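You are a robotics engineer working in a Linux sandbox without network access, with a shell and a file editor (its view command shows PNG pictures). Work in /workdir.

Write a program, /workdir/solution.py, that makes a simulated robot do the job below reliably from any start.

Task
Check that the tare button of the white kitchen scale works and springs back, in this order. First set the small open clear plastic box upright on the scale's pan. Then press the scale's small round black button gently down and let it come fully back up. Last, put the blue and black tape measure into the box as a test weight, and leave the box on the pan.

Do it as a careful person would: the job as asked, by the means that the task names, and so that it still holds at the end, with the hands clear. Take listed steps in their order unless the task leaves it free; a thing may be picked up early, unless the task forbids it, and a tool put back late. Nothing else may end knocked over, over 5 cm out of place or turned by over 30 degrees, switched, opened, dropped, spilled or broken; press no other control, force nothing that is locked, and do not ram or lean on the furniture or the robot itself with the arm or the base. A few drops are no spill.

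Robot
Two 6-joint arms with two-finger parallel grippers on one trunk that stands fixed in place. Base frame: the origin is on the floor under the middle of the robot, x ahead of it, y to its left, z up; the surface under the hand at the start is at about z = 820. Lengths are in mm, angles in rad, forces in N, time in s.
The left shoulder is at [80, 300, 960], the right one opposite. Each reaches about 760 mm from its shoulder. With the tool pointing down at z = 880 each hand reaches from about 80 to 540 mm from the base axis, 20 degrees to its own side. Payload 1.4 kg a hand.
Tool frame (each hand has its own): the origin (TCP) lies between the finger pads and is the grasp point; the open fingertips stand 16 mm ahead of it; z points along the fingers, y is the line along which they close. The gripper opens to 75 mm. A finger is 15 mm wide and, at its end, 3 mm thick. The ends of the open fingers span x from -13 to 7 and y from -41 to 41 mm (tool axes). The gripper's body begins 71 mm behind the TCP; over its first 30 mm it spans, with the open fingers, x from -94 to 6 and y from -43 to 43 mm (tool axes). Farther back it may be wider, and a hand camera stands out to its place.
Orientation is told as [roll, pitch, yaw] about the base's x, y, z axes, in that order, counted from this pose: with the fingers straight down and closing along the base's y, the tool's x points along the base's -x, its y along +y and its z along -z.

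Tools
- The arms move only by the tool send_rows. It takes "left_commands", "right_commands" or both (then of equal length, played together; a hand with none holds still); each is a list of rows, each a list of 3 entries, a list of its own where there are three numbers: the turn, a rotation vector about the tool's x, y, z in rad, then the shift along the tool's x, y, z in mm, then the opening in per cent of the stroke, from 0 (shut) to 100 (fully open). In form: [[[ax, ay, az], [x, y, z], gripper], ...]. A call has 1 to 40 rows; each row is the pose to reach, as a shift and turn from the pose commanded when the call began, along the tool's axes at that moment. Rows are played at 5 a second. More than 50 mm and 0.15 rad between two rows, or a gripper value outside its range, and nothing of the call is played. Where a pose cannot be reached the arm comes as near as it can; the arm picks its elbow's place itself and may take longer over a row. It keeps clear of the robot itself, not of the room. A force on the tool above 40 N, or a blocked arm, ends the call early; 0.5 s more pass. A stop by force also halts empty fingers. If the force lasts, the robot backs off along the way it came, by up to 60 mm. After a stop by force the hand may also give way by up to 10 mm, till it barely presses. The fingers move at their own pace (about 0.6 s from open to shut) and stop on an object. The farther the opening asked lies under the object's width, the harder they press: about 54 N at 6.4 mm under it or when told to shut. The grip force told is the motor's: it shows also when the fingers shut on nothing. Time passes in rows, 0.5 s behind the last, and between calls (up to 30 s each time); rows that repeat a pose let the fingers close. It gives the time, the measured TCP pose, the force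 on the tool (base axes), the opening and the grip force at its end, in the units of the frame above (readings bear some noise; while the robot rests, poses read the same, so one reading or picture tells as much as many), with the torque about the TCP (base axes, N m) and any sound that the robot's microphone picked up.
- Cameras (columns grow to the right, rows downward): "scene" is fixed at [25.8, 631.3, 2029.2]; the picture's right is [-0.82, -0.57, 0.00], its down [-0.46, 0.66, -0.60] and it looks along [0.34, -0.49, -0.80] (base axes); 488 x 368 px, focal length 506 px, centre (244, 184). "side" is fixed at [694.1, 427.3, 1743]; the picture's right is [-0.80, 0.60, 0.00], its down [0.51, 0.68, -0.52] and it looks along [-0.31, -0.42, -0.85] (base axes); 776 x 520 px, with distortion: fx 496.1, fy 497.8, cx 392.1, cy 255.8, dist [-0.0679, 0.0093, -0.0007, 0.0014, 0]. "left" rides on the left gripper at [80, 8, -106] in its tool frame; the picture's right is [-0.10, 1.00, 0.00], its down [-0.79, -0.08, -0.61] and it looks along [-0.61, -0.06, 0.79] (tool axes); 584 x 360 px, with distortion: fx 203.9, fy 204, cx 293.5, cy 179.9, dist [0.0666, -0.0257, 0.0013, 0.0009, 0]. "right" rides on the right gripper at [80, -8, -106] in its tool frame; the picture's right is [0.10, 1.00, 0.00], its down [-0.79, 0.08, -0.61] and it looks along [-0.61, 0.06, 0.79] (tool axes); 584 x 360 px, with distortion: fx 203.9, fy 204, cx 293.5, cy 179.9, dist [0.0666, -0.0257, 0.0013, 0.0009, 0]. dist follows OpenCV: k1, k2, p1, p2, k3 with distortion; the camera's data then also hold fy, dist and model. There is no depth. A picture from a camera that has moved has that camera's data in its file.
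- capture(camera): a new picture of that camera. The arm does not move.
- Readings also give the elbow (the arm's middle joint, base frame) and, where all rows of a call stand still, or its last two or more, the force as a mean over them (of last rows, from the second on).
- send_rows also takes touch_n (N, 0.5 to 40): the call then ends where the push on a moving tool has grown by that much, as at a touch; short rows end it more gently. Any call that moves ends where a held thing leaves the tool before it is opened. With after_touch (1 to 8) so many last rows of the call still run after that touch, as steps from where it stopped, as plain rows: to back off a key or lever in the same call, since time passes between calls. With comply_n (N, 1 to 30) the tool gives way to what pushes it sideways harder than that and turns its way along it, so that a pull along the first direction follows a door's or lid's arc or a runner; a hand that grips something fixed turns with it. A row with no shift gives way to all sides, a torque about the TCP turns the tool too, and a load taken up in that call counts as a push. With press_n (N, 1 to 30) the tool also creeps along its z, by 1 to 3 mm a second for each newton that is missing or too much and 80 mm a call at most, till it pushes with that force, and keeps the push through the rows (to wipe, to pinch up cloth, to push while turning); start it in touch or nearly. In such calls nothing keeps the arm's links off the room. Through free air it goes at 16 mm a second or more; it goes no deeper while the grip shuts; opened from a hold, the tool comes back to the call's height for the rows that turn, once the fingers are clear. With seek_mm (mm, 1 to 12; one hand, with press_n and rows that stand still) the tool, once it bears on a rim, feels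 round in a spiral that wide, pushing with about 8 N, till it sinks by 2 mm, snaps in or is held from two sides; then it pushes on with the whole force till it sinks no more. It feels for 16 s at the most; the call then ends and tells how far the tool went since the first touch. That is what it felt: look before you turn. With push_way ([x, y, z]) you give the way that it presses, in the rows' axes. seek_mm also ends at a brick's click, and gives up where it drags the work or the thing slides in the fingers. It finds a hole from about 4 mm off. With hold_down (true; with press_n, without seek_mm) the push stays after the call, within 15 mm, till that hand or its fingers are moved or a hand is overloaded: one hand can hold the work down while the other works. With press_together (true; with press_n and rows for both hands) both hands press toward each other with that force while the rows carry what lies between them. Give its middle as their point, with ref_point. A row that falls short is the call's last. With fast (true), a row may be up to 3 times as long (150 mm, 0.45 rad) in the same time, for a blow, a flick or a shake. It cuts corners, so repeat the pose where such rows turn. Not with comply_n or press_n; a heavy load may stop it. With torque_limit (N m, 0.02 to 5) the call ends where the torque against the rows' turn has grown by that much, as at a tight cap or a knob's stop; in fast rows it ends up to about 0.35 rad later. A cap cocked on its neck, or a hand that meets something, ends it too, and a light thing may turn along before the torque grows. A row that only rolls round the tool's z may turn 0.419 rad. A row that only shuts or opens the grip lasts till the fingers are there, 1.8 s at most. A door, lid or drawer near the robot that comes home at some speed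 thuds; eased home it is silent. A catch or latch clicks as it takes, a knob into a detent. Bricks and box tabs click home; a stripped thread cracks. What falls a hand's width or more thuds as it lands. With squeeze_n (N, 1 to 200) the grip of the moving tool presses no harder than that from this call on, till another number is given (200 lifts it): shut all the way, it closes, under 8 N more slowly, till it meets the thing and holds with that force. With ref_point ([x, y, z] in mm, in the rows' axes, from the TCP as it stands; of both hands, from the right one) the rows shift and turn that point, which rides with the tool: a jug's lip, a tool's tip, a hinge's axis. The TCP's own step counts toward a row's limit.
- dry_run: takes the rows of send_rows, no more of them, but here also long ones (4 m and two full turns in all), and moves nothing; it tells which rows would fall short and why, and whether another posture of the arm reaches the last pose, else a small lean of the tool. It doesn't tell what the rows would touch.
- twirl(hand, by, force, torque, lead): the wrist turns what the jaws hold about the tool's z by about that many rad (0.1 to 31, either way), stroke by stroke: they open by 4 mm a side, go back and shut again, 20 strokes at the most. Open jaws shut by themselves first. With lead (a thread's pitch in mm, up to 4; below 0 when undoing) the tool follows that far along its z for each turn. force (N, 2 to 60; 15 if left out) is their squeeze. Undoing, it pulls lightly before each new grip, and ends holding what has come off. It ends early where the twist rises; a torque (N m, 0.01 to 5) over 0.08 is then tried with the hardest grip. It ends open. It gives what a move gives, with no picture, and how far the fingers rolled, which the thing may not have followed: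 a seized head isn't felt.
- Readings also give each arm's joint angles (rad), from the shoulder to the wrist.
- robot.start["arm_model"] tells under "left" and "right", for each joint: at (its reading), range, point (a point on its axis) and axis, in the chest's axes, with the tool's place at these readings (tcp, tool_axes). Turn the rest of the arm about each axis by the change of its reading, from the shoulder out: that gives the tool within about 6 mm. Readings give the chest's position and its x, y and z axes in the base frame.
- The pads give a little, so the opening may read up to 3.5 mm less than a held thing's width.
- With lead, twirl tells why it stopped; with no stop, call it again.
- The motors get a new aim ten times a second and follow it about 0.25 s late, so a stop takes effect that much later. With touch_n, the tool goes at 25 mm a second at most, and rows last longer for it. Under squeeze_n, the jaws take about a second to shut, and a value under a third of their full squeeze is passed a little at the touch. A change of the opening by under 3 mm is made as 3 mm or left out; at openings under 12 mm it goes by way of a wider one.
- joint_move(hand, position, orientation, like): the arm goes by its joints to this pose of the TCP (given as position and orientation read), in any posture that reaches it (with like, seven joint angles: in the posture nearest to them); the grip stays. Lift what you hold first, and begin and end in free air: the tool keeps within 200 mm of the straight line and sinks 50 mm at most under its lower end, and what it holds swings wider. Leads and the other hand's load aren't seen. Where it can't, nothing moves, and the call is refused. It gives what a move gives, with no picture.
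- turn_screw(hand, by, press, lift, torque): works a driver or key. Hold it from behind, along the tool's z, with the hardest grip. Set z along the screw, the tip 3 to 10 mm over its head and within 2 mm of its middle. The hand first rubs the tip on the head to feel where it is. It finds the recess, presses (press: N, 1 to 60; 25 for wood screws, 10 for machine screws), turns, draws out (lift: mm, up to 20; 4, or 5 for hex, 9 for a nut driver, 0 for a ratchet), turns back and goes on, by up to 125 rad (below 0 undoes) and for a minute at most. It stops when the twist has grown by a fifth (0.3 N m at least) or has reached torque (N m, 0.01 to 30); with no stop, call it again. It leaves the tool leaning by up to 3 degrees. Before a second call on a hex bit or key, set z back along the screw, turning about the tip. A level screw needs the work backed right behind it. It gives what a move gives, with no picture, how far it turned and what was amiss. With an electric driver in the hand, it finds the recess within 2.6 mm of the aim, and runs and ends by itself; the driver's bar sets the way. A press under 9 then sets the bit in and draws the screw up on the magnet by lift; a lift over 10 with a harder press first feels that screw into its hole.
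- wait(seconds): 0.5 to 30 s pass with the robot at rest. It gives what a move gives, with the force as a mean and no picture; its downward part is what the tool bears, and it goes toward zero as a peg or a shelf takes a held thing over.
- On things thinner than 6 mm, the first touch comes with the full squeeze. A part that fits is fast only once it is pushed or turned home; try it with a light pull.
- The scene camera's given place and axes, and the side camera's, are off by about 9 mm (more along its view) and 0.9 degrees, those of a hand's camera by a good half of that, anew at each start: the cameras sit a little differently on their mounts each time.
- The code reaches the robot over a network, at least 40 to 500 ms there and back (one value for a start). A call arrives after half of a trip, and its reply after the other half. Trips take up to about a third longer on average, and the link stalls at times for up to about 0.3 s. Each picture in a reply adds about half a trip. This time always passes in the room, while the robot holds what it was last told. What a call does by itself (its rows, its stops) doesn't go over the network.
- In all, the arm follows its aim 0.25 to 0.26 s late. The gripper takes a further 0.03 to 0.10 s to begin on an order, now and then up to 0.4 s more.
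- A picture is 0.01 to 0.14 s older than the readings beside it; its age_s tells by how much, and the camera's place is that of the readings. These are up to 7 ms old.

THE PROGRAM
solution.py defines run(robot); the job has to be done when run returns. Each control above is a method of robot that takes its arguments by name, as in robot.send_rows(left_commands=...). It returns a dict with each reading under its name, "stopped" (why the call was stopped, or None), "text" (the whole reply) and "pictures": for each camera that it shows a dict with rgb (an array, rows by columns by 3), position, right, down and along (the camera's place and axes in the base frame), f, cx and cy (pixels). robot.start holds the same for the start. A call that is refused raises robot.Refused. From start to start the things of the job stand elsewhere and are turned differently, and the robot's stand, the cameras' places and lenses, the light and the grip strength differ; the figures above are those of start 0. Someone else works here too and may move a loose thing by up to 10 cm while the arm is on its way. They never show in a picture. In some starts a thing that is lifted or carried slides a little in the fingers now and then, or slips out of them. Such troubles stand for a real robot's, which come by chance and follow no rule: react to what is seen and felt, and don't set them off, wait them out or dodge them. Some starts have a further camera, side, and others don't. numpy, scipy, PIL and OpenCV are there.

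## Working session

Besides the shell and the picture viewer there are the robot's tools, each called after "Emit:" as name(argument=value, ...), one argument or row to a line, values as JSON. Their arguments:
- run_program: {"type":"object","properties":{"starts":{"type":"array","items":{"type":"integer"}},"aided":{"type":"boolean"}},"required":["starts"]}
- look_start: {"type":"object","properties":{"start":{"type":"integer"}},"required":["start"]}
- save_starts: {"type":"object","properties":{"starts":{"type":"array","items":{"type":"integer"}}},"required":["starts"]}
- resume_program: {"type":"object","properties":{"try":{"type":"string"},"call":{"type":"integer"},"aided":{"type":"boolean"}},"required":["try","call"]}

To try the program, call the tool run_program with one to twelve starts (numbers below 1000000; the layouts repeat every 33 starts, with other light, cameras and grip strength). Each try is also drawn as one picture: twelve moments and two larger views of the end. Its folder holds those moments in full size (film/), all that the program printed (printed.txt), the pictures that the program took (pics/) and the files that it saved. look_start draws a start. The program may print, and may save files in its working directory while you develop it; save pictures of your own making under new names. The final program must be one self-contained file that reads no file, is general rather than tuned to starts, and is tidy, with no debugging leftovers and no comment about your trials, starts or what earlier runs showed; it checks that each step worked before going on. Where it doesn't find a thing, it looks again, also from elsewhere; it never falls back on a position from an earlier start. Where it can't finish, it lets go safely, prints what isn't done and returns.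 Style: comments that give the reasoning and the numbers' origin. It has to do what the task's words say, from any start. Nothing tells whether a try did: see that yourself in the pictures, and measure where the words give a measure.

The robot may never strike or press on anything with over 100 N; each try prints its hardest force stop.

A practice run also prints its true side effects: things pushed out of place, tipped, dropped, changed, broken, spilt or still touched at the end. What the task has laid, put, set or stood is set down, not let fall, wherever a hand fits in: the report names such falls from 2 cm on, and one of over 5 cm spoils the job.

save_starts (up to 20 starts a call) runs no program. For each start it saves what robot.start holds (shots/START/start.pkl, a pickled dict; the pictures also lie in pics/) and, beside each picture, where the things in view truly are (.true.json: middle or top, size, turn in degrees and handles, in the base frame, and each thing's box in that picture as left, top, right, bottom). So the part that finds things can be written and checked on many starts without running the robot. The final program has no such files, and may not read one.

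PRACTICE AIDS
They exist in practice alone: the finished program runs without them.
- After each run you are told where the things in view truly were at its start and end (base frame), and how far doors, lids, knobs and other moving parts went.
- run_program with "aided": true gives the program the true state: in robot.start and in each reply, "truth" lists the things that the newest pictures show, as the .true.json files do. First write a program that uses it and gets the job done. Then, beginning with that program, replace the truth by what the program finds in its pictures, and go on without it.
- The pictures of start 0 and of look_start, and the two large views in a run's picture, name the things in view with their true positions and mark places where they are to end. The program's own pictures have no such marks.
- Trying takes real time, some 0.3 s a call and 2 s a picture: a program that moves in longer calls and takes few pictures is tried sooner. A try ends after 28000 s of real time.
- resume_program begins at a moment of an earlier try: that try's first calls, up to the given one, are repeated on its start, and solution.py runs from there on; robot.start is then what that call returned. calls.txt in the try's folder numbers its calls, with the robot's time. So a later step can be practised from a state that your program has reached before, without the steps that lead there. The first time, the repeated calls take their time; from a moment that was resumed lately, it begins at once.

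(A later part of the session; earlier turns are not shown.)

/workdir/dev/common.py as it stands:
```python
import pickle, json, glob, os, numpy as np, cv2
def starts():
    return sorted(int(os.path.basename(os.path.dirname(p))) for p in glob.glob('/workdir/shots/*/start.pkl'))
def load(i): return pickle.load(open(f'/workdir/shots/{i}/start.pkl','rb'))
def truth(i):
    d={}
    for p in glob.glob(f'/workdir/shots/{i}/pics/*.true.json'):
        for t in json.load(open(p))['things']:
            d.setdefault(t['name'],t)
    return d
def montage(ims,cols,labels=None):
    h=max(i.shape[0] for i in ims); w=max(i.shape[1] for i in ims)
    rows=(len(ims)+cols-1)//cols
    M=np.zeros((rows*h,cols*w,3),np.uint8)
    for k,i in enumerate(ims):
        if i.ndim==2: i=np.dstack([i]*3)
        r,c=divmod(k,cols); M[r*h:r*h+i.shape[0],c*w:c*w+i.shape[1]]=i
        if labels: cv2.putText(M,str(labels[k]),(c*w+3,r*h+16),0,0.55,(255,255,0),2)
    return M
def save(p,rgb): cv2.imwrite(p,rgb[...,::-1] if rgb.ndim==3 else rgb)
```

Emit:
run_program(
  starts=[0,1,2,5],
  aided=true,
)

```text
start 0: the program ran to its end; ended at 120 s after 73 calls; force stops 0; side effects: none; picture: runs/004_start0/film.png
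truly, at the start (base frame, mm): small lidded box middle [534.0, -248.0, 850.0], turned -111.0 degrees; kitchen scale pan top [525.0, 70.0, 838.0], turned -90.0 degrees; kitchen scale tare button middle [421.0, 15.0, 839.0], slid to -0.0 (shut 0.0, open 2.0); tape measure middle [542.0, 339.0, 853.0], turned -75.0 degrees; marker pen middle [477.0, 500.0, 829.0], turned 90.0 degrees; kitchen scale middle [507.0, 70.0, 829.0], turned -90.0 degrees; glass storage jar middle [737.0, -130.0, 886.0], turned 90.0 degrees; lid middle [737.0, -130.0, 954.0], turned 90.0 degrees; thread cone middle [795.0, 315.0, 879.0], turned 90.0 degrees; wide funnel middle [697.0, 30.0, 857.0], turned 90.0 degrees; top packing chest drawer middle [585.0, 0.0, 644.0], slid to 0.0 (shut 0.0, open 368.0); thread cone middle [820.0, 230.0, 879.0], turned 90.0 degrees; desk lamp cord middle [829.0, -377.0, 848.0]; thread cone middle [820.0, 420.0, 879.0], turned 90.0 degrees; thread cone middle [795.0, 505.0, 879.0], turned 90.0 degrees
truly, at the end (base frame, mm): small lidded box middle [534.0, -248.0, 850.0], turned -111.0 degrees; kitchen scale pan top [525.0, 70.0, 838.0], turned -90.0 degrees; kitchen scale tare button middle [421.0, 15.0, 839.0], slid to -0.0 (shut 0.0, open 2.0); tape measure middle [542.0, 339.0, 853.0], turned -75.0 degrees; marker pen middle [477.0, 500.0, 829.0], turned 90.0 degrees
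truly, parts that move: kitchen scale tare button slides from 0 (shut) to 2 (open) mm: -0 at the start, -0 to -0 on the way, -0 at the end; top packing chest drawer slides from 0 (shut) to 368 (open) mm: 0 at the start, 0 to 0 on the way, 0 at the end
-2.8, -2.9] None
right 5 err [-1.7  1.9 -1.5] [-0.4 -0.   0.4] None [-4.2, -2.9, -1.9] None
right 3 err [ -0.1   1.3 -12.6] [-1.3  1.5 -0. ] None [0.3, 0.9, -1.0] None
right 10 err [ 2.8 -0.6  3.9] [ 0.4 -1.   0.5] None [2.5, 2.0, 0.7] None
right 11 err [-1.1  0.1  1.9] [ 0.1 -0.1 -0. ] None [8.1, 4.8, 3.3] None
right 20 err [-0.4 -2.2  5.4] [ 1.1 -0.3 -1.1] None [-1.4, -1.5, -0.2] None
right 11 err [ 2.1  1.3 -7.3] [-0.5  0.8  0.4] None [4.1, 3.5, 2.4] None
right 11 err [-0.8  0.1 -0.3] [-0.2  0.1 -0.2] None [4.2, 3.0, 1.9] None
right 20 err [-1.2 -0.3  6.8] [ 0.1 -1.3  0.8] None [-3.3, -0.8, -2.2] None
skip right [446.74921188   7.73593204 950.        ] 5.223606203907025 0.13831144389003436
right 10 err [ 0.2 -0.6 -6.4] [-0.7  0.8 -0.1] None [3.7, 2.4, 0.8] None
right 6 err [0.3 0.2 1.1] [ 0.1 -0.3  0.1] None [3.8, 2.4, 1.2] None
right 10 err [0.2 0.5 1.4] [ 1.2  0.1 -0.6] None [0.0, -0.5, 0.0] None
right 7 err [-1.7  0.7 -2.5] [-1.8  0.1  0.6] None [3.7, 3.3, 1.1] None
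right 8 err [-0.6 -0.8  8.6] [ 1.3 -0.9 -0. ] None [-3.8, -4.2, -2.0] None
right 13 err [2.5 1.3 1.2] [ 0.3  0.  -0.1] None [0.1, -1.6, -0.2] None
right 21 err [ 1.1 -1.7  0.5] [-0.2  0.7  0. ] None [2.4, -2.4, 1.6] None
left 12 err [-2.1 -2.1  6.5] [-0.1 -0.8 -0.3] None [-5.0, -0.5, -3.1] None
left 5 err [ 1.9  2.2 -0.7] [-0.2 -0.   0.1] None [6.6, -1.0, 3.4] None
left 5 err [-1.3 -0.1 -1.6] [0.  0.3 0. ] None [-0.4, 1.4, -0.1] None
left 3 err [-0.3 -0.3 -6.4] [0.6 1.4 0.2] None [-6.1, 3.1, -4.9] None
left 10 err [2.2 0.8 2.4] [-0.3 -0.7  0.5] None [1.3, -0.7, 0.0] None
left 11 err [-0.7 -0.6 -0.7] [0.1 0.1 0. ] None [6.6, -4.8, 4.3] None
left 20 err [-1.2 -0.2  6.9] [ 0.  -1.4 -0.9] None [-5.5, 1.6, -3.2] None
left 11 err [ 2.2 -0.5 -7.1] [ 0.6  1.  -0.1] None [2.6, -1.5, 0.2] None
left 11 err [-0.9  0.1 -0.8] [-0.1  0.1  0. ] None [3.5, -1.6, 2.0] None
left 20 err [-0.8  1.8  6.5] [-1.1 -0.5  1.1] None [-8.2, 4.9, -5.4] None
left 6 err [ 0.  -0.1 -5.5] [ 0.7  0.8 -0.2] None [4.2, -1.0, 1.6] None
left 8 err [ 0.5 -0.6  1.7] [ 0.1 -0.2 -0.3] None [4.3, -2.2, 0.7] None
left 6 err [0.1 0.1 7.3] [-1.1 -0.8  0.2] None [0.1, 2.1, 1.6] None
left 11 err [-0.1  0.6 -2.6] [ 1.2 -0.3 -0.6] None [-2.9, 0.3, -0.1] None
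left 7 err [ 0.4  0.5 -5.1] [-0.3  1.4  0.3] None [5.3, -3.0, 1.1] None
left 7 err [-2.3  0.6  4.1] [-0.1 -1.1  0.2] None [-3.0, 2.1, -1.5] None
left 15 err [0.5 0.2 1.7] [-0.  -0.3 -0.5] None [-6.2, 2.2, -2.8] None
left 19 err [1.4 1.7 0.3] [-0.1  0.8  0.5] None [1.9, 1.4, 2.5] None

start 1: the program ran to its end; ended at 151 s after 75 calls; force stops 0; side effects: none; picture: runs/004_start1/film.png
truly, at the start (base frame, mm): small lidded box middle [532.0, -213.0, 850.0], turned -125.0 degrees; kitchen scale pan top [518.0, 26.0, 838.0], turned -90.0 degrees; kitchen scale tare button middle [414.0, -29.0, 839.0], slid to -0.0 (shut 0.0, open 2.0); tape measure middle [582.0, 246.0, 853.0], turned -171.0 degrees; marker pen middle [470.0, 456.0, 829.0], turned 90.0 degrees; kitchen scale middle [500.0, 26.0, 829.0], turned -90.0 degrees; top packing chest drawer middle [535.0, -100.0, 644.0], slid to 0.0 (shut 0.0, open 368.0); glass storage jar middle [730.0, -174.0, 886.0], turned 90.0 degrees; lid middle [730.0, -174.0, 954.0], turned 90.0 degrees; thread cone middle [745.0, 215.0, 879.0], turned 90.0 degrees; thread cone middle [745.0, 405.0, 879.0], turned 90.0 degrees; thread cone middle [770.0, 320.0, 879.0], turned 90.0 degrees; wide funnel middle [690.0, -14.0, 857.0], turned 90.0 degrees; thread cone middle [770.0, 130.0, 879.0], turned 90.0 degrees; desk lamp cord middle [779.0, -477.0, 848.0]
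truly, at the end (base frame, mm): small lidded box middle [532.0, -213.0, 850.0], turned -125.0 degrees; kitchen scale pan top [518.0, 26.0, 838.0], turned -90.0 degrees; kitchen scale tare button middle [414.0, -29.0, 839.0], slid to -0.0 (shut 0.0, open 2.0); tape measure middle [582.0, 246.0, 853.0], turned -171.0 degrees; marker pen middle [470.0, 456.0, 829.0], turned 90.0 degrees
truly, parts that move: kitchen scale tare button slides from 0 (shut) to 2 (open) mm: -0 at the start, -0 to -0 on the way, -0 at the end; top packing chest drawer slides from 0 (shut) to 368 (open) mm: 0 at the start, 0 to 0 on the way, 0 at the end
one [-0.1, 0.6, 2.6] None
right 5 err [ 1.2 -0.9  0.3] [-0.   0.1  0.1] None [-2.1, -2.1, -0.4] None
right 4 err [ -1.6  -0.2 -11.4] [-1.2  1.7  0. ] None [2.1, 1.2, -0.5] None
right 10 err [-0.6  2.1  2.5] [ 0.2 -0.7  0.5] None [4.7, 3.0, 3.1] None
right 11 err [0.  0.8 1.4] [ 0.2 -0.3 -0. ] None [3.4, 2.2, 1.9] None
right 20 err [ 0.1 -2.   5.4] [ 0.9 -0.4 -0.7] None [-0.7, -1.4, -0.1] None
right 11 err [ 1.   0.  -6.6] [-0.6  0.9 -0.2] None [1.5, 0.6, 0.3] None
right 11 err [-0.5  0.9  0.2] [-0.2 -0.1  0.3] None [4.5, 3.5, 1.7] None
right 20 err [-1.4 -0.3  6.8] [ 0.4 -1.   0.6] None [-4.6, -3.4, -3.3] None
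right 4 err [-0.4  0.1  3.6] [ 0.4 -0.4  0.2] None [-2.9, -1.0, -0.2] None
right 9 err [  0.3   0.2 -10.5] [-0.9  1.5 -0.5] None [5.2, 4.1, 1.2] None
right 6 err [ 1.1 -0.   0.1] [-0.3 -0.6  0.2] None [2.1, 1.1, -0.2] None
right 11 err [-0.5 -0.9  0. ] [ 0.5  0.6 -0.5] None [3.0, 2.1, 1.5] None
right 7 err [-0.7  0.2  0.1] [-0.6 -0.3  0.3] None [1.1, 0.8, 0.0] None
right 7 err [-1.2 -0.5  6.9] [ 1.  -0.9  0.1] None [-4.5, -1.7, -2.5] None
right 14 err [0.9 0.7 0.7] [ 0.1  0.3 -0.1] None [-0.9, -0.7, -0.6] None
right 21 err [0.9 0.2 0. ] [-0.   0.6  0.1] None [2.9, -2.8, 1.5] None
left 13 err [-2.2 -2.1  2.9] [-0.2 -0.7 -0.5] None [-4.9, 0.8, -1.8] None
left 5 err [-0.5  1.5  0. ] [0.3 0.  0. ] None [-6.1, 2.5, -2.6] None
left 5 err [0.6 0.7 0.3] [-0.  -0.   0.1] None [-5.8, 4.3, -3.1] None
left 4 err [ 1.4 -0.6 -9.9] [0.7 1.5 0.1] None [-5.4, 3.7, -4.5] None
left 10 err [ 1.2 -0.6  3.6] [-0.6 -0.7  0.4] None [5.3, -2.8, 2.4] None
left 11 err [-0.2 -0.2  0.2] [ 0.2  0.2 -0. ] None [4.5, -2.8, 2.8] None
left 20 err [-2.4 -0.4  5. ] [-0.2 -1.3 -1.2] None [-5.6, 3.0, -3.7] None
left 11 err [ 2.5 -0.4 -5. ] [0.6 1.  0.2] None [2.0, -2.5, 0.2] None
left 11 err [-0.9 -0.4  0. ] [-0.1 -0.1  0.2] None [3.9, -1.6, 1.4] None
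left 20 err [-0.4  3.1  5.5] [-0.9 -0.3  1. ] None [-7.2, 4.8, -5.2] None
left 5 err [1.8 0.2 4.2] [-0.4 -0.6 -0.1] None [-0.5, -0.1, 2.3] None
left 9 err [-0.5 -0.2 -9.3] [ 0.9  1.  -0.3] None [4.4, -2.9, 0.5] None
left 6 err [-1.9 -0.3  1.6] [-0.4  0.  -0.1] None [-1.2, 3.5, -0.4] None
left 11 err [ 0.6 -1.1 -1.3] [ 1.  -0.5 -0.4] None [3.1, -2.4, -0.7] None
left 7 err [0.6 0.5 0.9] [-0.9  0.8  0.6] None [3.8, -1.2, 0.5] None
left 7 err [-1.8  0.8  3.7] [-0.3 -0.8 -0.1] None [-4.5, 2.3, -1.3] None
left 15 err [-0.1  0.4  0.2] [ 0.3 -0.5 -0.3] None [-4.6, 3.4, -3.9] None
left 20 err [ 1.3 -1.2 -0.1] [0.  0.8 0.3] None [2.3, 0.3, 0.5] None

start 2: the program ran to its end; ended at 129 s after 71 calls; force stops 0; side effects: none; picture: runs/004_start2/film.png
truly, at the start (base frame, mm): small lidded box middle [596.0, -310.0, 850.0], turned 50.0 degrees; kitchen scale pan top [618.0, -60.0, 838.0], turned -90.0 degrees; kitchen scale tare button middle [514.0, -115.0, 839.0], slid to -0.0 (shut 0.0, open 2.0); tape measure middle [580.0, 119.0, 853.0], turned -135.0 degrees; marker pen middle [570.0, 370.0, 829.0], turned 90.0 degrees; kitchen scale middle [600.0, -60.0, 829.0], turned -90.0 degrees; top packing chest drawer middle [635.0, -50.0, 644.0], slid to 0.0 (shut 0.0, open 368.0); glass storage jar middle [830.0, -260.0, 886.0], turned 90.0 degrees; lid middle [830.0, -260.0, 954.0], turned 90.0 degrees; wide funnel middle [790.0, -100.0, 857.0], turned 90.0 degrees; thread cone middle [845.0, 265.0, 879.0], turned 90.0 degrees
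truly, at the end (base frame, mm): small lidded box middle [596.0, -310.0, 850.0], turned 50.0 degrees; kitchen scale pan top [618.0, -60.0, 838.0], turned -90.0 degrees; kitchen scale tare button middle [514.0, -115.0, 839.0], slid to -0.0 (shut 0.0, open 2.0); tape measure middle [580.0, 119.0, 853.0], turned -135.0 degrees; marker pen middle [570.0, 370.0, 829.0], turned 90.0 degrees
truly, parts that move: kitchen scale tare button slides from 0 (shut) to 2 (open) mm: -0 at the start, -0 to -0 on the way, -0 at the end; top packing chest drawer slides from 0 (shut) to 368 (open) mm: 0 at the start, 0 to 0 on the way, 0 at the end
1.9   1.2 -11.7] [-0.3  1.1  0.2] None [3.6, 0.9, 1.9] None
right 3 err [0.6 1.5 3.1] [0.1 0.2 0.1] None [10.0, 3.9, 4.3] None
right 10 err [ 0.2 -0.3 -0.1] [-0.2 -0.   0.1] None [5.1, 2.6, 2.6] None
right 11 err [ 0.6 -0.4  0.3] [ 0.2 -0.2  0. ] None [3.5, 1.3, 0.9] None
right 20 err [-1.  -2.3  5.7] [ 0.7 -0.7 -1. ] None [-1.2, -1.0, -1.0] None
right 11 err [ 0.9  0.2 -5.5] [-0.6  0.8  0.3] None [3.9, 1.6, 1.7] None
right 11 err [-0.7  0.1 -0.7] [-0.   0.  -0.1] None [2.2, 0.5, 0.9] None
right 20 err [-1.2  2.   6.6] [ 0.  -1.1  0.7] None [-3.9, -1.3, -1.6] None
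skip right [526.13666626 -99.51111128 950.        ] -6.535474805640888 0.004151425836436795
right 9 err [-0.4  0.6 -2.7] [ 0.   0.4 -0.1] None [3.1, 2.1, 1.6] None
right 6 err [-0.  -0.6  4.4] [-0.1 -0.5  0.2] None [1.2, 0.5, 1.7] None
right 10 err [-0.  -2.4 -1.2] [ 0.9  0.7 -0.5] None [-2.3, -2.5, -1.4] None
right 7 err [ 0.1  2.3 -8.5] [-1.2  0.4  0.5] None [3.8, 2.7, 0.7] None
right 8 err [-0.6 -0.1  9.9] [ 0.5 -1.1 -0.2] None [-2.7, -0.2, -0.1] None
right 13 err [ 0.7 -0.7 -2.5] [-0.   0.3 -0.1] None [-2.3, -0.7, -1.5] None
right 18 err [ 2.1  0.  -1.5] [ 0.3  0.7 -0. ] None [4.1, -3.1, 0.7] None
left 14 err [-1.1  5.2  2.8] [ 0.2 -0.6 -0.5] None [-1.1, 0.8, -0.7] None
left 5 err [ 3.  -0.6  0.9] [-0.2 -0.1  0.2] None [0.1, -0.9, 0.9] None
left 5 err [-0.6 -0.8 -6.1] [0.3 0.6 0.3] None [-0.3, 1.1, -0.4] None
left 3 err [-1.1 -0.4 -3.5] [ 0.7  1.  -0.2] None [-2.9, 2.2, -3.6] None
left 10 err [ 0.7 -1.4  1.3] [-0.6 -0.6  0.3] None [-1.7, 2.4, -2.1] None
left 11 err [1.7 0.6 2.3] [ 0.1 -0.1  0. ] None [4.1, -3.5, 2.1] None
left 20 err [-2.5 -0.9  5.4] [-0.2 -1.3 -1.1] None [-3.7, 1.5, -1.5] None
left 11 err [ 1.8 -0.9 -5.7] [0.7 0.7 0.2] None [4.2, -2.6, 1.7] None
left 11 err [-1.7  0.5 -1.3] [-0.4  0.4  0. ] None [-2.0, -0.1, -1.8] None
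left 20 err [1.1 2.2 6.3] [-0.7 -0.6  0.8] None [-3.9, 3.9, -2.8] None
skip left [533.97033518  -5.78731302 950.        ] -57.75766369308292 0.04822993086890803
left 7 err [-1.5 -0.6  0.9] [0.2 0.6 0.2] None [-6.1, 5.0, -2.2] None
left 6 err [ 1.1 -0.8  0.2] [-0.6 -0.1 -0.6] None [1.4, -1.2, 1.9] None
left 10 err [-1.1 -0.9 -3.2] [ 1.1 -0.5 -0.4] None [-4.5, 2.0, -1.3] None
left 8 err [ 0.5  1.  -6.1] [-0.3  1.4  0.6] None [4.8, -2.6, 0.9] None
left 11 err [-0.8  0.9 12.4] [-0.7 -1.5  0. ] None [-5.7, 3.8, -1.8] None
left 10 err [ 4.9 -1.2 -6.5] [ 0.9  0.2 -0.4] None [6.2, -2.9, 2.4] None
left 20 err [-4.3 -1.5  1.4] [-0.3  0.6  0.1] None [1.8, 1.1, 1.6] None

start 5: the program ran to its end; ended at 134 s after 73 calls; force stops 0; side effects: none; picture: runs/004_start5/film.png
truly, at the start (base frame, mm): small lidded box middle [591.0, -204.0, 850.0], turned -134.0 degrees; kitchen scale pan top [568.0, 29.0, 838.0], turned -90.0 degrees; kitchen scale tare button middle [464.0, -26.0, 839.0], slid to -0.0 (shut 0.0, open 2.0); tape measure middle [480.0, 195.0, 853.0], turned 3.0 degrees; marker pen middle [520.0, 459.0, 829.0], turned 90.0 degrees; kitchen scale middle [550.0, 29.0, 829.0], turned -90.0 degrees; top packing chest drawer middle [585.0, -100.0, 644.0], slid to 0.0 (shut 0.0, open 368.0); glass storage jar middle [780.0, -171.0, 886.0], turned 90.0 degrees; thread cone middle [795.0, 215.0, 879.0], turned 90.0 degrees; lid middle [780.0, -171.0, 954.0], turned 90.0 degrees; thread cone middle [795.0, 405.0, 879.0], turned 90.0 degrees; thread cone middle [820.0, 320.0, 879.0], turned 90.0 degrees; wide funnel middle [740.0, -11.0, 857.0], turned 90.0 degrees
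truly, at the end (base frame, mm): small lidded box middle [591.0, -204.0, 850.0], turned -134.0 degrees; kitchen scale pan top [568.0, 29.0, 838.0], turned -90.0 degrees; kitchen scale tare button middle [464.0, -26.0, 839.0], slid to -0.0 (shut 0.0, open 2.0); tape measure middle [480.0, 195.0, 853.0], turned 3.0 degrees; marker pen middle [520.0, 459.0, 829.0], turned 90.0 degrees
truly, parts that move: kitchen scale tare button slides from 0 (shut) to 2 (open) mm: -0 at the start, -0 to -0 on the way, -0 at the end; top packing chest drawer slides from 0 (shut) to 368 (open) mm: 0 at the start, 0 to 0 on the way, 0 at the end
t 5 err [-0.8 -2.1 -6.9] [-0.4  0.9 -0.2] None [4.1, 2.0, 1.6] None
right 3 err [ 0.4  0.3 -3.7] [-0.5  0.5  0.2] None [-0.2, -0.2, -2.6] None
right 10 err [0.7 2.1 3. ] [ 0.1 -0.4  0.7] None [4.8, 3.5, 2.2] None
right 11 err [-0.6 -0.7  0.3] [ 0.2 -0.2  0. ] None [7.5, 3.6, 4.1] None
right 20 err [-0.6 -2.6  6.2] [ 0.8 -0.4 -1.1] None [-4.8, -2.3, -3.6] None
right 11 err [ 1.5  1.8 -6.8] [-0.4  0.5  0.3] None [8.2, 5.9, 4.5] None
right 11 err [0.4 0.4 0.6] [-0.3  0.2 -0. ] None [5.7, 4.2, 2.0] None
right 20 err [-3.   0.7  5.7] [ 0.4 -1.1  0.6] None [-5.6, -4.1, -3.5] None
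skip right [484.06515575 -25.35937748 950.        ] -4.574564998320511 0.0022709410669157215
right 9 err [ 0.6 -0.4  0.3] [-0.4  0.5  0. ] None [1.0, 1.4, 1.2] None
right 6 err [1.3 0.1 3.8] [ 0.3 -0.9 -0. ] None [-3.0, 0.3, 0.1] None
right 10 err [-0.4 -1.4 -2.4] [ 0.8  0.8 -0.6] None [-2.7, -4.1, -0.5] None
right 7 err [-1.6  1.6 -8. ] [-1.3  0.4  0.4] None [1.8, 2.9, -1.4] None
right 8 err [-0.6 -1.4  8.4] [ 0.9 -1.1  0.4] None [-4.3, -2.7, -1.7] None
right 13 err [0.5 1.2 0.5] [ 0.   0.5 -0.4] None [-4.7, -2.9, -2.9] None
right 20 err [-0.5  0.6 -0.7] [0.  0.5 0.2] None [3.1, -2.2, 2.0] None
left 13 err [ 1.  -0.3  4.4] [-0.1 -1.  -0.3] None [-10.3, 0.2, -5.1] None
left 5 err [1.  1.7 2.3] [-0.2 -0.3  0.3] None [-2.9, 0.1, -0.8] None
left 5 err [-1.2  0.5 -1.2] [ 0.1  0.5 -0. ] None [-5.9, 2.9, -2.3] None
left 4 err [ -0.7   0.5 -10.5] [ 0.6  1.6 -0. ] None [-2.4, 0.7, -2.5] None
left 10 err [ 1.4 -1.9  1.3] [-0.1 -0.6  0.4] None [5.0, -2.4, 1.8] None
left 11 err [0.3 1.9 2.3] [ 0.  -0.3  0.1] None [7.5, -5.0, 3.5] None
left 20 err [-1.8 -1.4  6.5] [-0.1 -0.8 -1.1] None [-2.0, 0.4, -1.8] None
left 11 err [ 0.8 -0.  -7.5] [ 0.6  0.8 -0.1] None [-0.1, 0.0, -1.0] None
left 11 err [-0.8 -0.  -0.6] [-0.1  0.2  0.1] None [3.7, -2.6, 2.3] None
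left 20 err [-0.4  1.3  7.9] [-1.  -0.8  1.1] None [-4.2, 1.9, -3.1] None
left 5 err [ 0.4 -0.1  1.7] [ 0.1  0.  -0.3] None [-6.3, 4.1, -2.7] None
left 11 err [ 0.3  0.5 -8.9] [ 0.6  0.9 -0.2] None [4.7, -1.9, 0.6] None
left 6 err [-0.8 -0.9  0.7] [-0.4 -0.2  0.2] None [2.9, -1.7, 1.0] None
left 11 err [-0.4 -0.3 -0.2] [ 0.5 -0.4 -0.3] None [-0.1, -0.7, -1.2] None
left 7 err [ 0.5 -0.5 -1.1] [-0.3  0.7  0.2] None [3.7, -1.6, 0.5] None
left 7 err [-0.8  1.4  8.4] [-0.4 -1.1 -0.2] None [-4.5, 2.2, -2.1] None
left 14 err [-0.8 -0.3  0.1] [ 0.  -0.2 -0.1] None [-0.4, 0.4, -0.1] None
left 19 err [ 2.1 -0.1 -0.2] [-0.2  1.   0.1] None [1.8, 1.9, 2.8] None
```

```bash
cd /workdir; ls runs/*; cat runs/*start1/printed.txt
```

```text
runs/003_start0:
calls.txt
film
film.png
pics
printed.txt
solution.py

runs/004_start0:
calls.txt
film
film.png
log.pkl
pics
printed.txt
solution.py

runs/004_start1:
calls.txt
film
film.png
log.pkl
pics
printed.txt
solution.py

runs/004_start2:
calls.txt
film
film.png
log.pkl
pics
printed.txt
solution.py

runs/004_start5:
calls.txt
film
film.png
log.pkl
pics
printed.txt
solution.py
left 6 err [-0.1  0.4 -5.7] [0.  1.  0.1] None [-2.8, -0.3, -2.6] None
right 6 err [-0.1  0.  -5.4] [ 0.   0.8 -0. ] None [-1.2, -0.3, -2.9] None
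right 13 err [ 1.2 -0.2  2.3] [ 0.2 -0.5  0.3] None [3.1, -2.4, 2.5] None
left 13 err [0.9 0.8 2.3] [-0.2 -0.5  0.2] None [2.7, 2.2, 1.6] None
right 14 err [-0.6 -1.3  4. ] [ 0.2 -0.9 -0.4] None [0.6, -0.4, 1.3] None
right 5 err [ 0.3 -0.4  0. ] [-0.1 -0.1 -0.1] None [-0.1, 0.6, 2.6] None
right 5 err [ 1.2 -0.9  0.3] [-0.   0.1  0.1] None [-2.1, -2.1, -0.4] None
right 4 err [ -1.6  -0.2 -11.4] [-1.2  1.7  0. ] None [2.1, 1.2, -0.5] None
right 10 err [-0.6  2.1  2.5] [ 0.2 -0.7  0.5] None [4.7, 3.0, 3.1] None
right 11 err [0.  0.8 1.4] [ 0.2 -0.3 -0. ] None [3.4, 2.2, 1.9] None
right 20 err [ 0.1 -2.   5.4] [ 0.9 -0.4 -0.7] None [-0.7, -1.4, -0.1] None
right 11 err [ 1.   0.  -6.6] [-0.6  0.9 -0.2] None [1.5, 0.6, 0.3] None
right 11 err [-0.5  0.9  0.2] [-0.2 -0.1  0.3] None [4.5, 3.5, 1.7] None
right 20 err [-1.4 -0.3  6.8] [ 0.4 -1.   0.6] None [-4.6, -3.4, -3.3] None
right 4 err [-0.4  0.1  3.6] [ 0.4 -0.4  0.2] None [-2.9, -1.0, -0.2] None
right 9 err [  0.3   0.2 -10.5] [-0.9  1.5 -0.5] None [5.2, 4.1, 1.2] None
right 6 err [ 1.1 -0.   0.1] [-0.3 -0.6  0.2] None [2.1, 1.1, -0.2] None
right 11 err [-0.5 -0.9  0. ] [ 0.5  0.6 -0.5] None [3.0, 2.1, 1.5] None
right 7 err [-0.7  0.2  0.1] [-0.6 -0.3  0.3] None [1.1, 0.8, 0.0] None
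right 7 err [-1.2 -0.5  6.9] [ 1.  -0.9  0.1] None [-4.5, -1.7, -2.5] None
right 14 err [0.9 0.7 0.7] [ 0.1  0.3 -0.1] None [-0.9, -0.7, -0.6] None
right 21 err [0.9 0.2 0. ] [-0.   0.6  0.1] None [2.9, -2.8, 1.5] None
left 13 err [-2.2 -2.1  2.9] [-0.2 -0.7 -0.5] None [-4.9, 0.8, -1.8] None
left 5 err [-0.5  1.5  0. ] [0.3 0.  0. ] None [-6.1, 2.5, -2.6] None
left 5 err [0.6 0.7 0.3] [-0.  -0.   0.1] None [-5.8, 4.3, -3.1] None
left 4 err [ 1.4 -0.6 -9.9] [0.7 1.5 0.1] None [-5.4, 3.7, -4.5] None
left 10 err [ 1.2 -0.6  3.6] [-0.6 -0.7  0.4] None [5.3, -2.8, 2.4] None
left 11 err [-0.2 -0.2  0.2] [ 0.2  0.2 -0. ] None [4.5, -2.8, 2.8] None
left 20 err [-2.4 -0.4  5. ] [-0.2 -1.3 -1.2] None [-5.6, 3.0, -3.7] None
left 11 err [ 2.5 -0.4 -5. ] [0.6 1.  0.2] None [2.0, -2.5, 0.2] None
left 11 err [-0.9 -0.4  0. ] [-0.1 -0.1  0.2] None [3.9, -1.6, 1.4] None
left 20 err [-0.4  3.1  5.5] [-0.9 -0.3  1. ] None [-7.2, 4.8, -5.2] None
left 5 err [1.8 0.2 4.2] [-0.4 -0.6 -0.1] None [-0.5, -0.1, 2.3] None
left 9 err [-0.5 -0.2 -9.3] [ 0.9  1.  -0.3] None [4.4, -2.9, 0.5] None
left 6 err [-1.9 -0.3  1.6] [-0.4  0.  -0.1] None [-1.2, 3.5, -0.4] None
left 11 err [ 0.6 -1.1 -1.3] [ 1.  -0.5 -0.4] None [3.1, -2.4, -0.7] None
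left 7 err [0.6 0.5 0.9] [-0.9  0.8  0.6] None [3.8, -1.2, 0.5] None
left 7 err [-1.8  0.8  3.7] [-0.3 -0.8 -0.1] None [-4.5, 2.3, -1.3] None
left 15 err [-0.1  0.4  0.2] [ 0.3 -0.5 -0.3] None [-4.6, 3.4, -3.9] None
left 20 err [ 1.3 -1.2 -0.1] [0.  0.8 0.3] None [2.3, 0.3, 0.5] None
```

```bash
cd /workdir/dev; python3 - <<'E'
from common import *
L=pickle.load(open('../runs/004_start1/log.pkl','rb'))
print(L[2][2].keys()); print(L[2][1].keys()); print(L[2][2].get('truth')[:2])
ims=[(c,r['pictures'][c]['rgb']) for c,_,r in L[1:]]
save('z.png',montage([i for c,i in ims[1:13]],3,list(range(2,14))))
save('z2.png',montage([i for c,i in ims[13:25]],3,list(range(14,26))))
E
```

```text
dict_keys(['stopped', 'text', 'taken', 'truth', 'pictures'])
dict_keys(['stopped', 'text', 't', 'left_position', 'left_orientation', 'left_force', 'left_ft_torque', 'left_gripper_width', 'left_grip_force', 'left_joint angles', 'left_elbow', 'right_position', 'right_orientation', 'right_force', 'right_ft_torque', 'right_gripper_width', 'right_grip_force', 'right_joint angles', 'right_elbow', "right joints allow a turn about the tool's z of", 'chest position', 'chest axes', 'truth', 'pictures'])
[{'name': 'small lidded box', 'centre': [532.0, -213.0, 850.0], 'size': [162.0, 90.0, 61.0], 'yaw': -125.0, 'tilt': 0, 'foot_top_z': [820.0, 881.0]}, {'name': 'kitchen scale pan', 'top': [518.0, 26.0, 838.0], 'size': [146.0, 140.0], 'yaw': -90.0}]
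```

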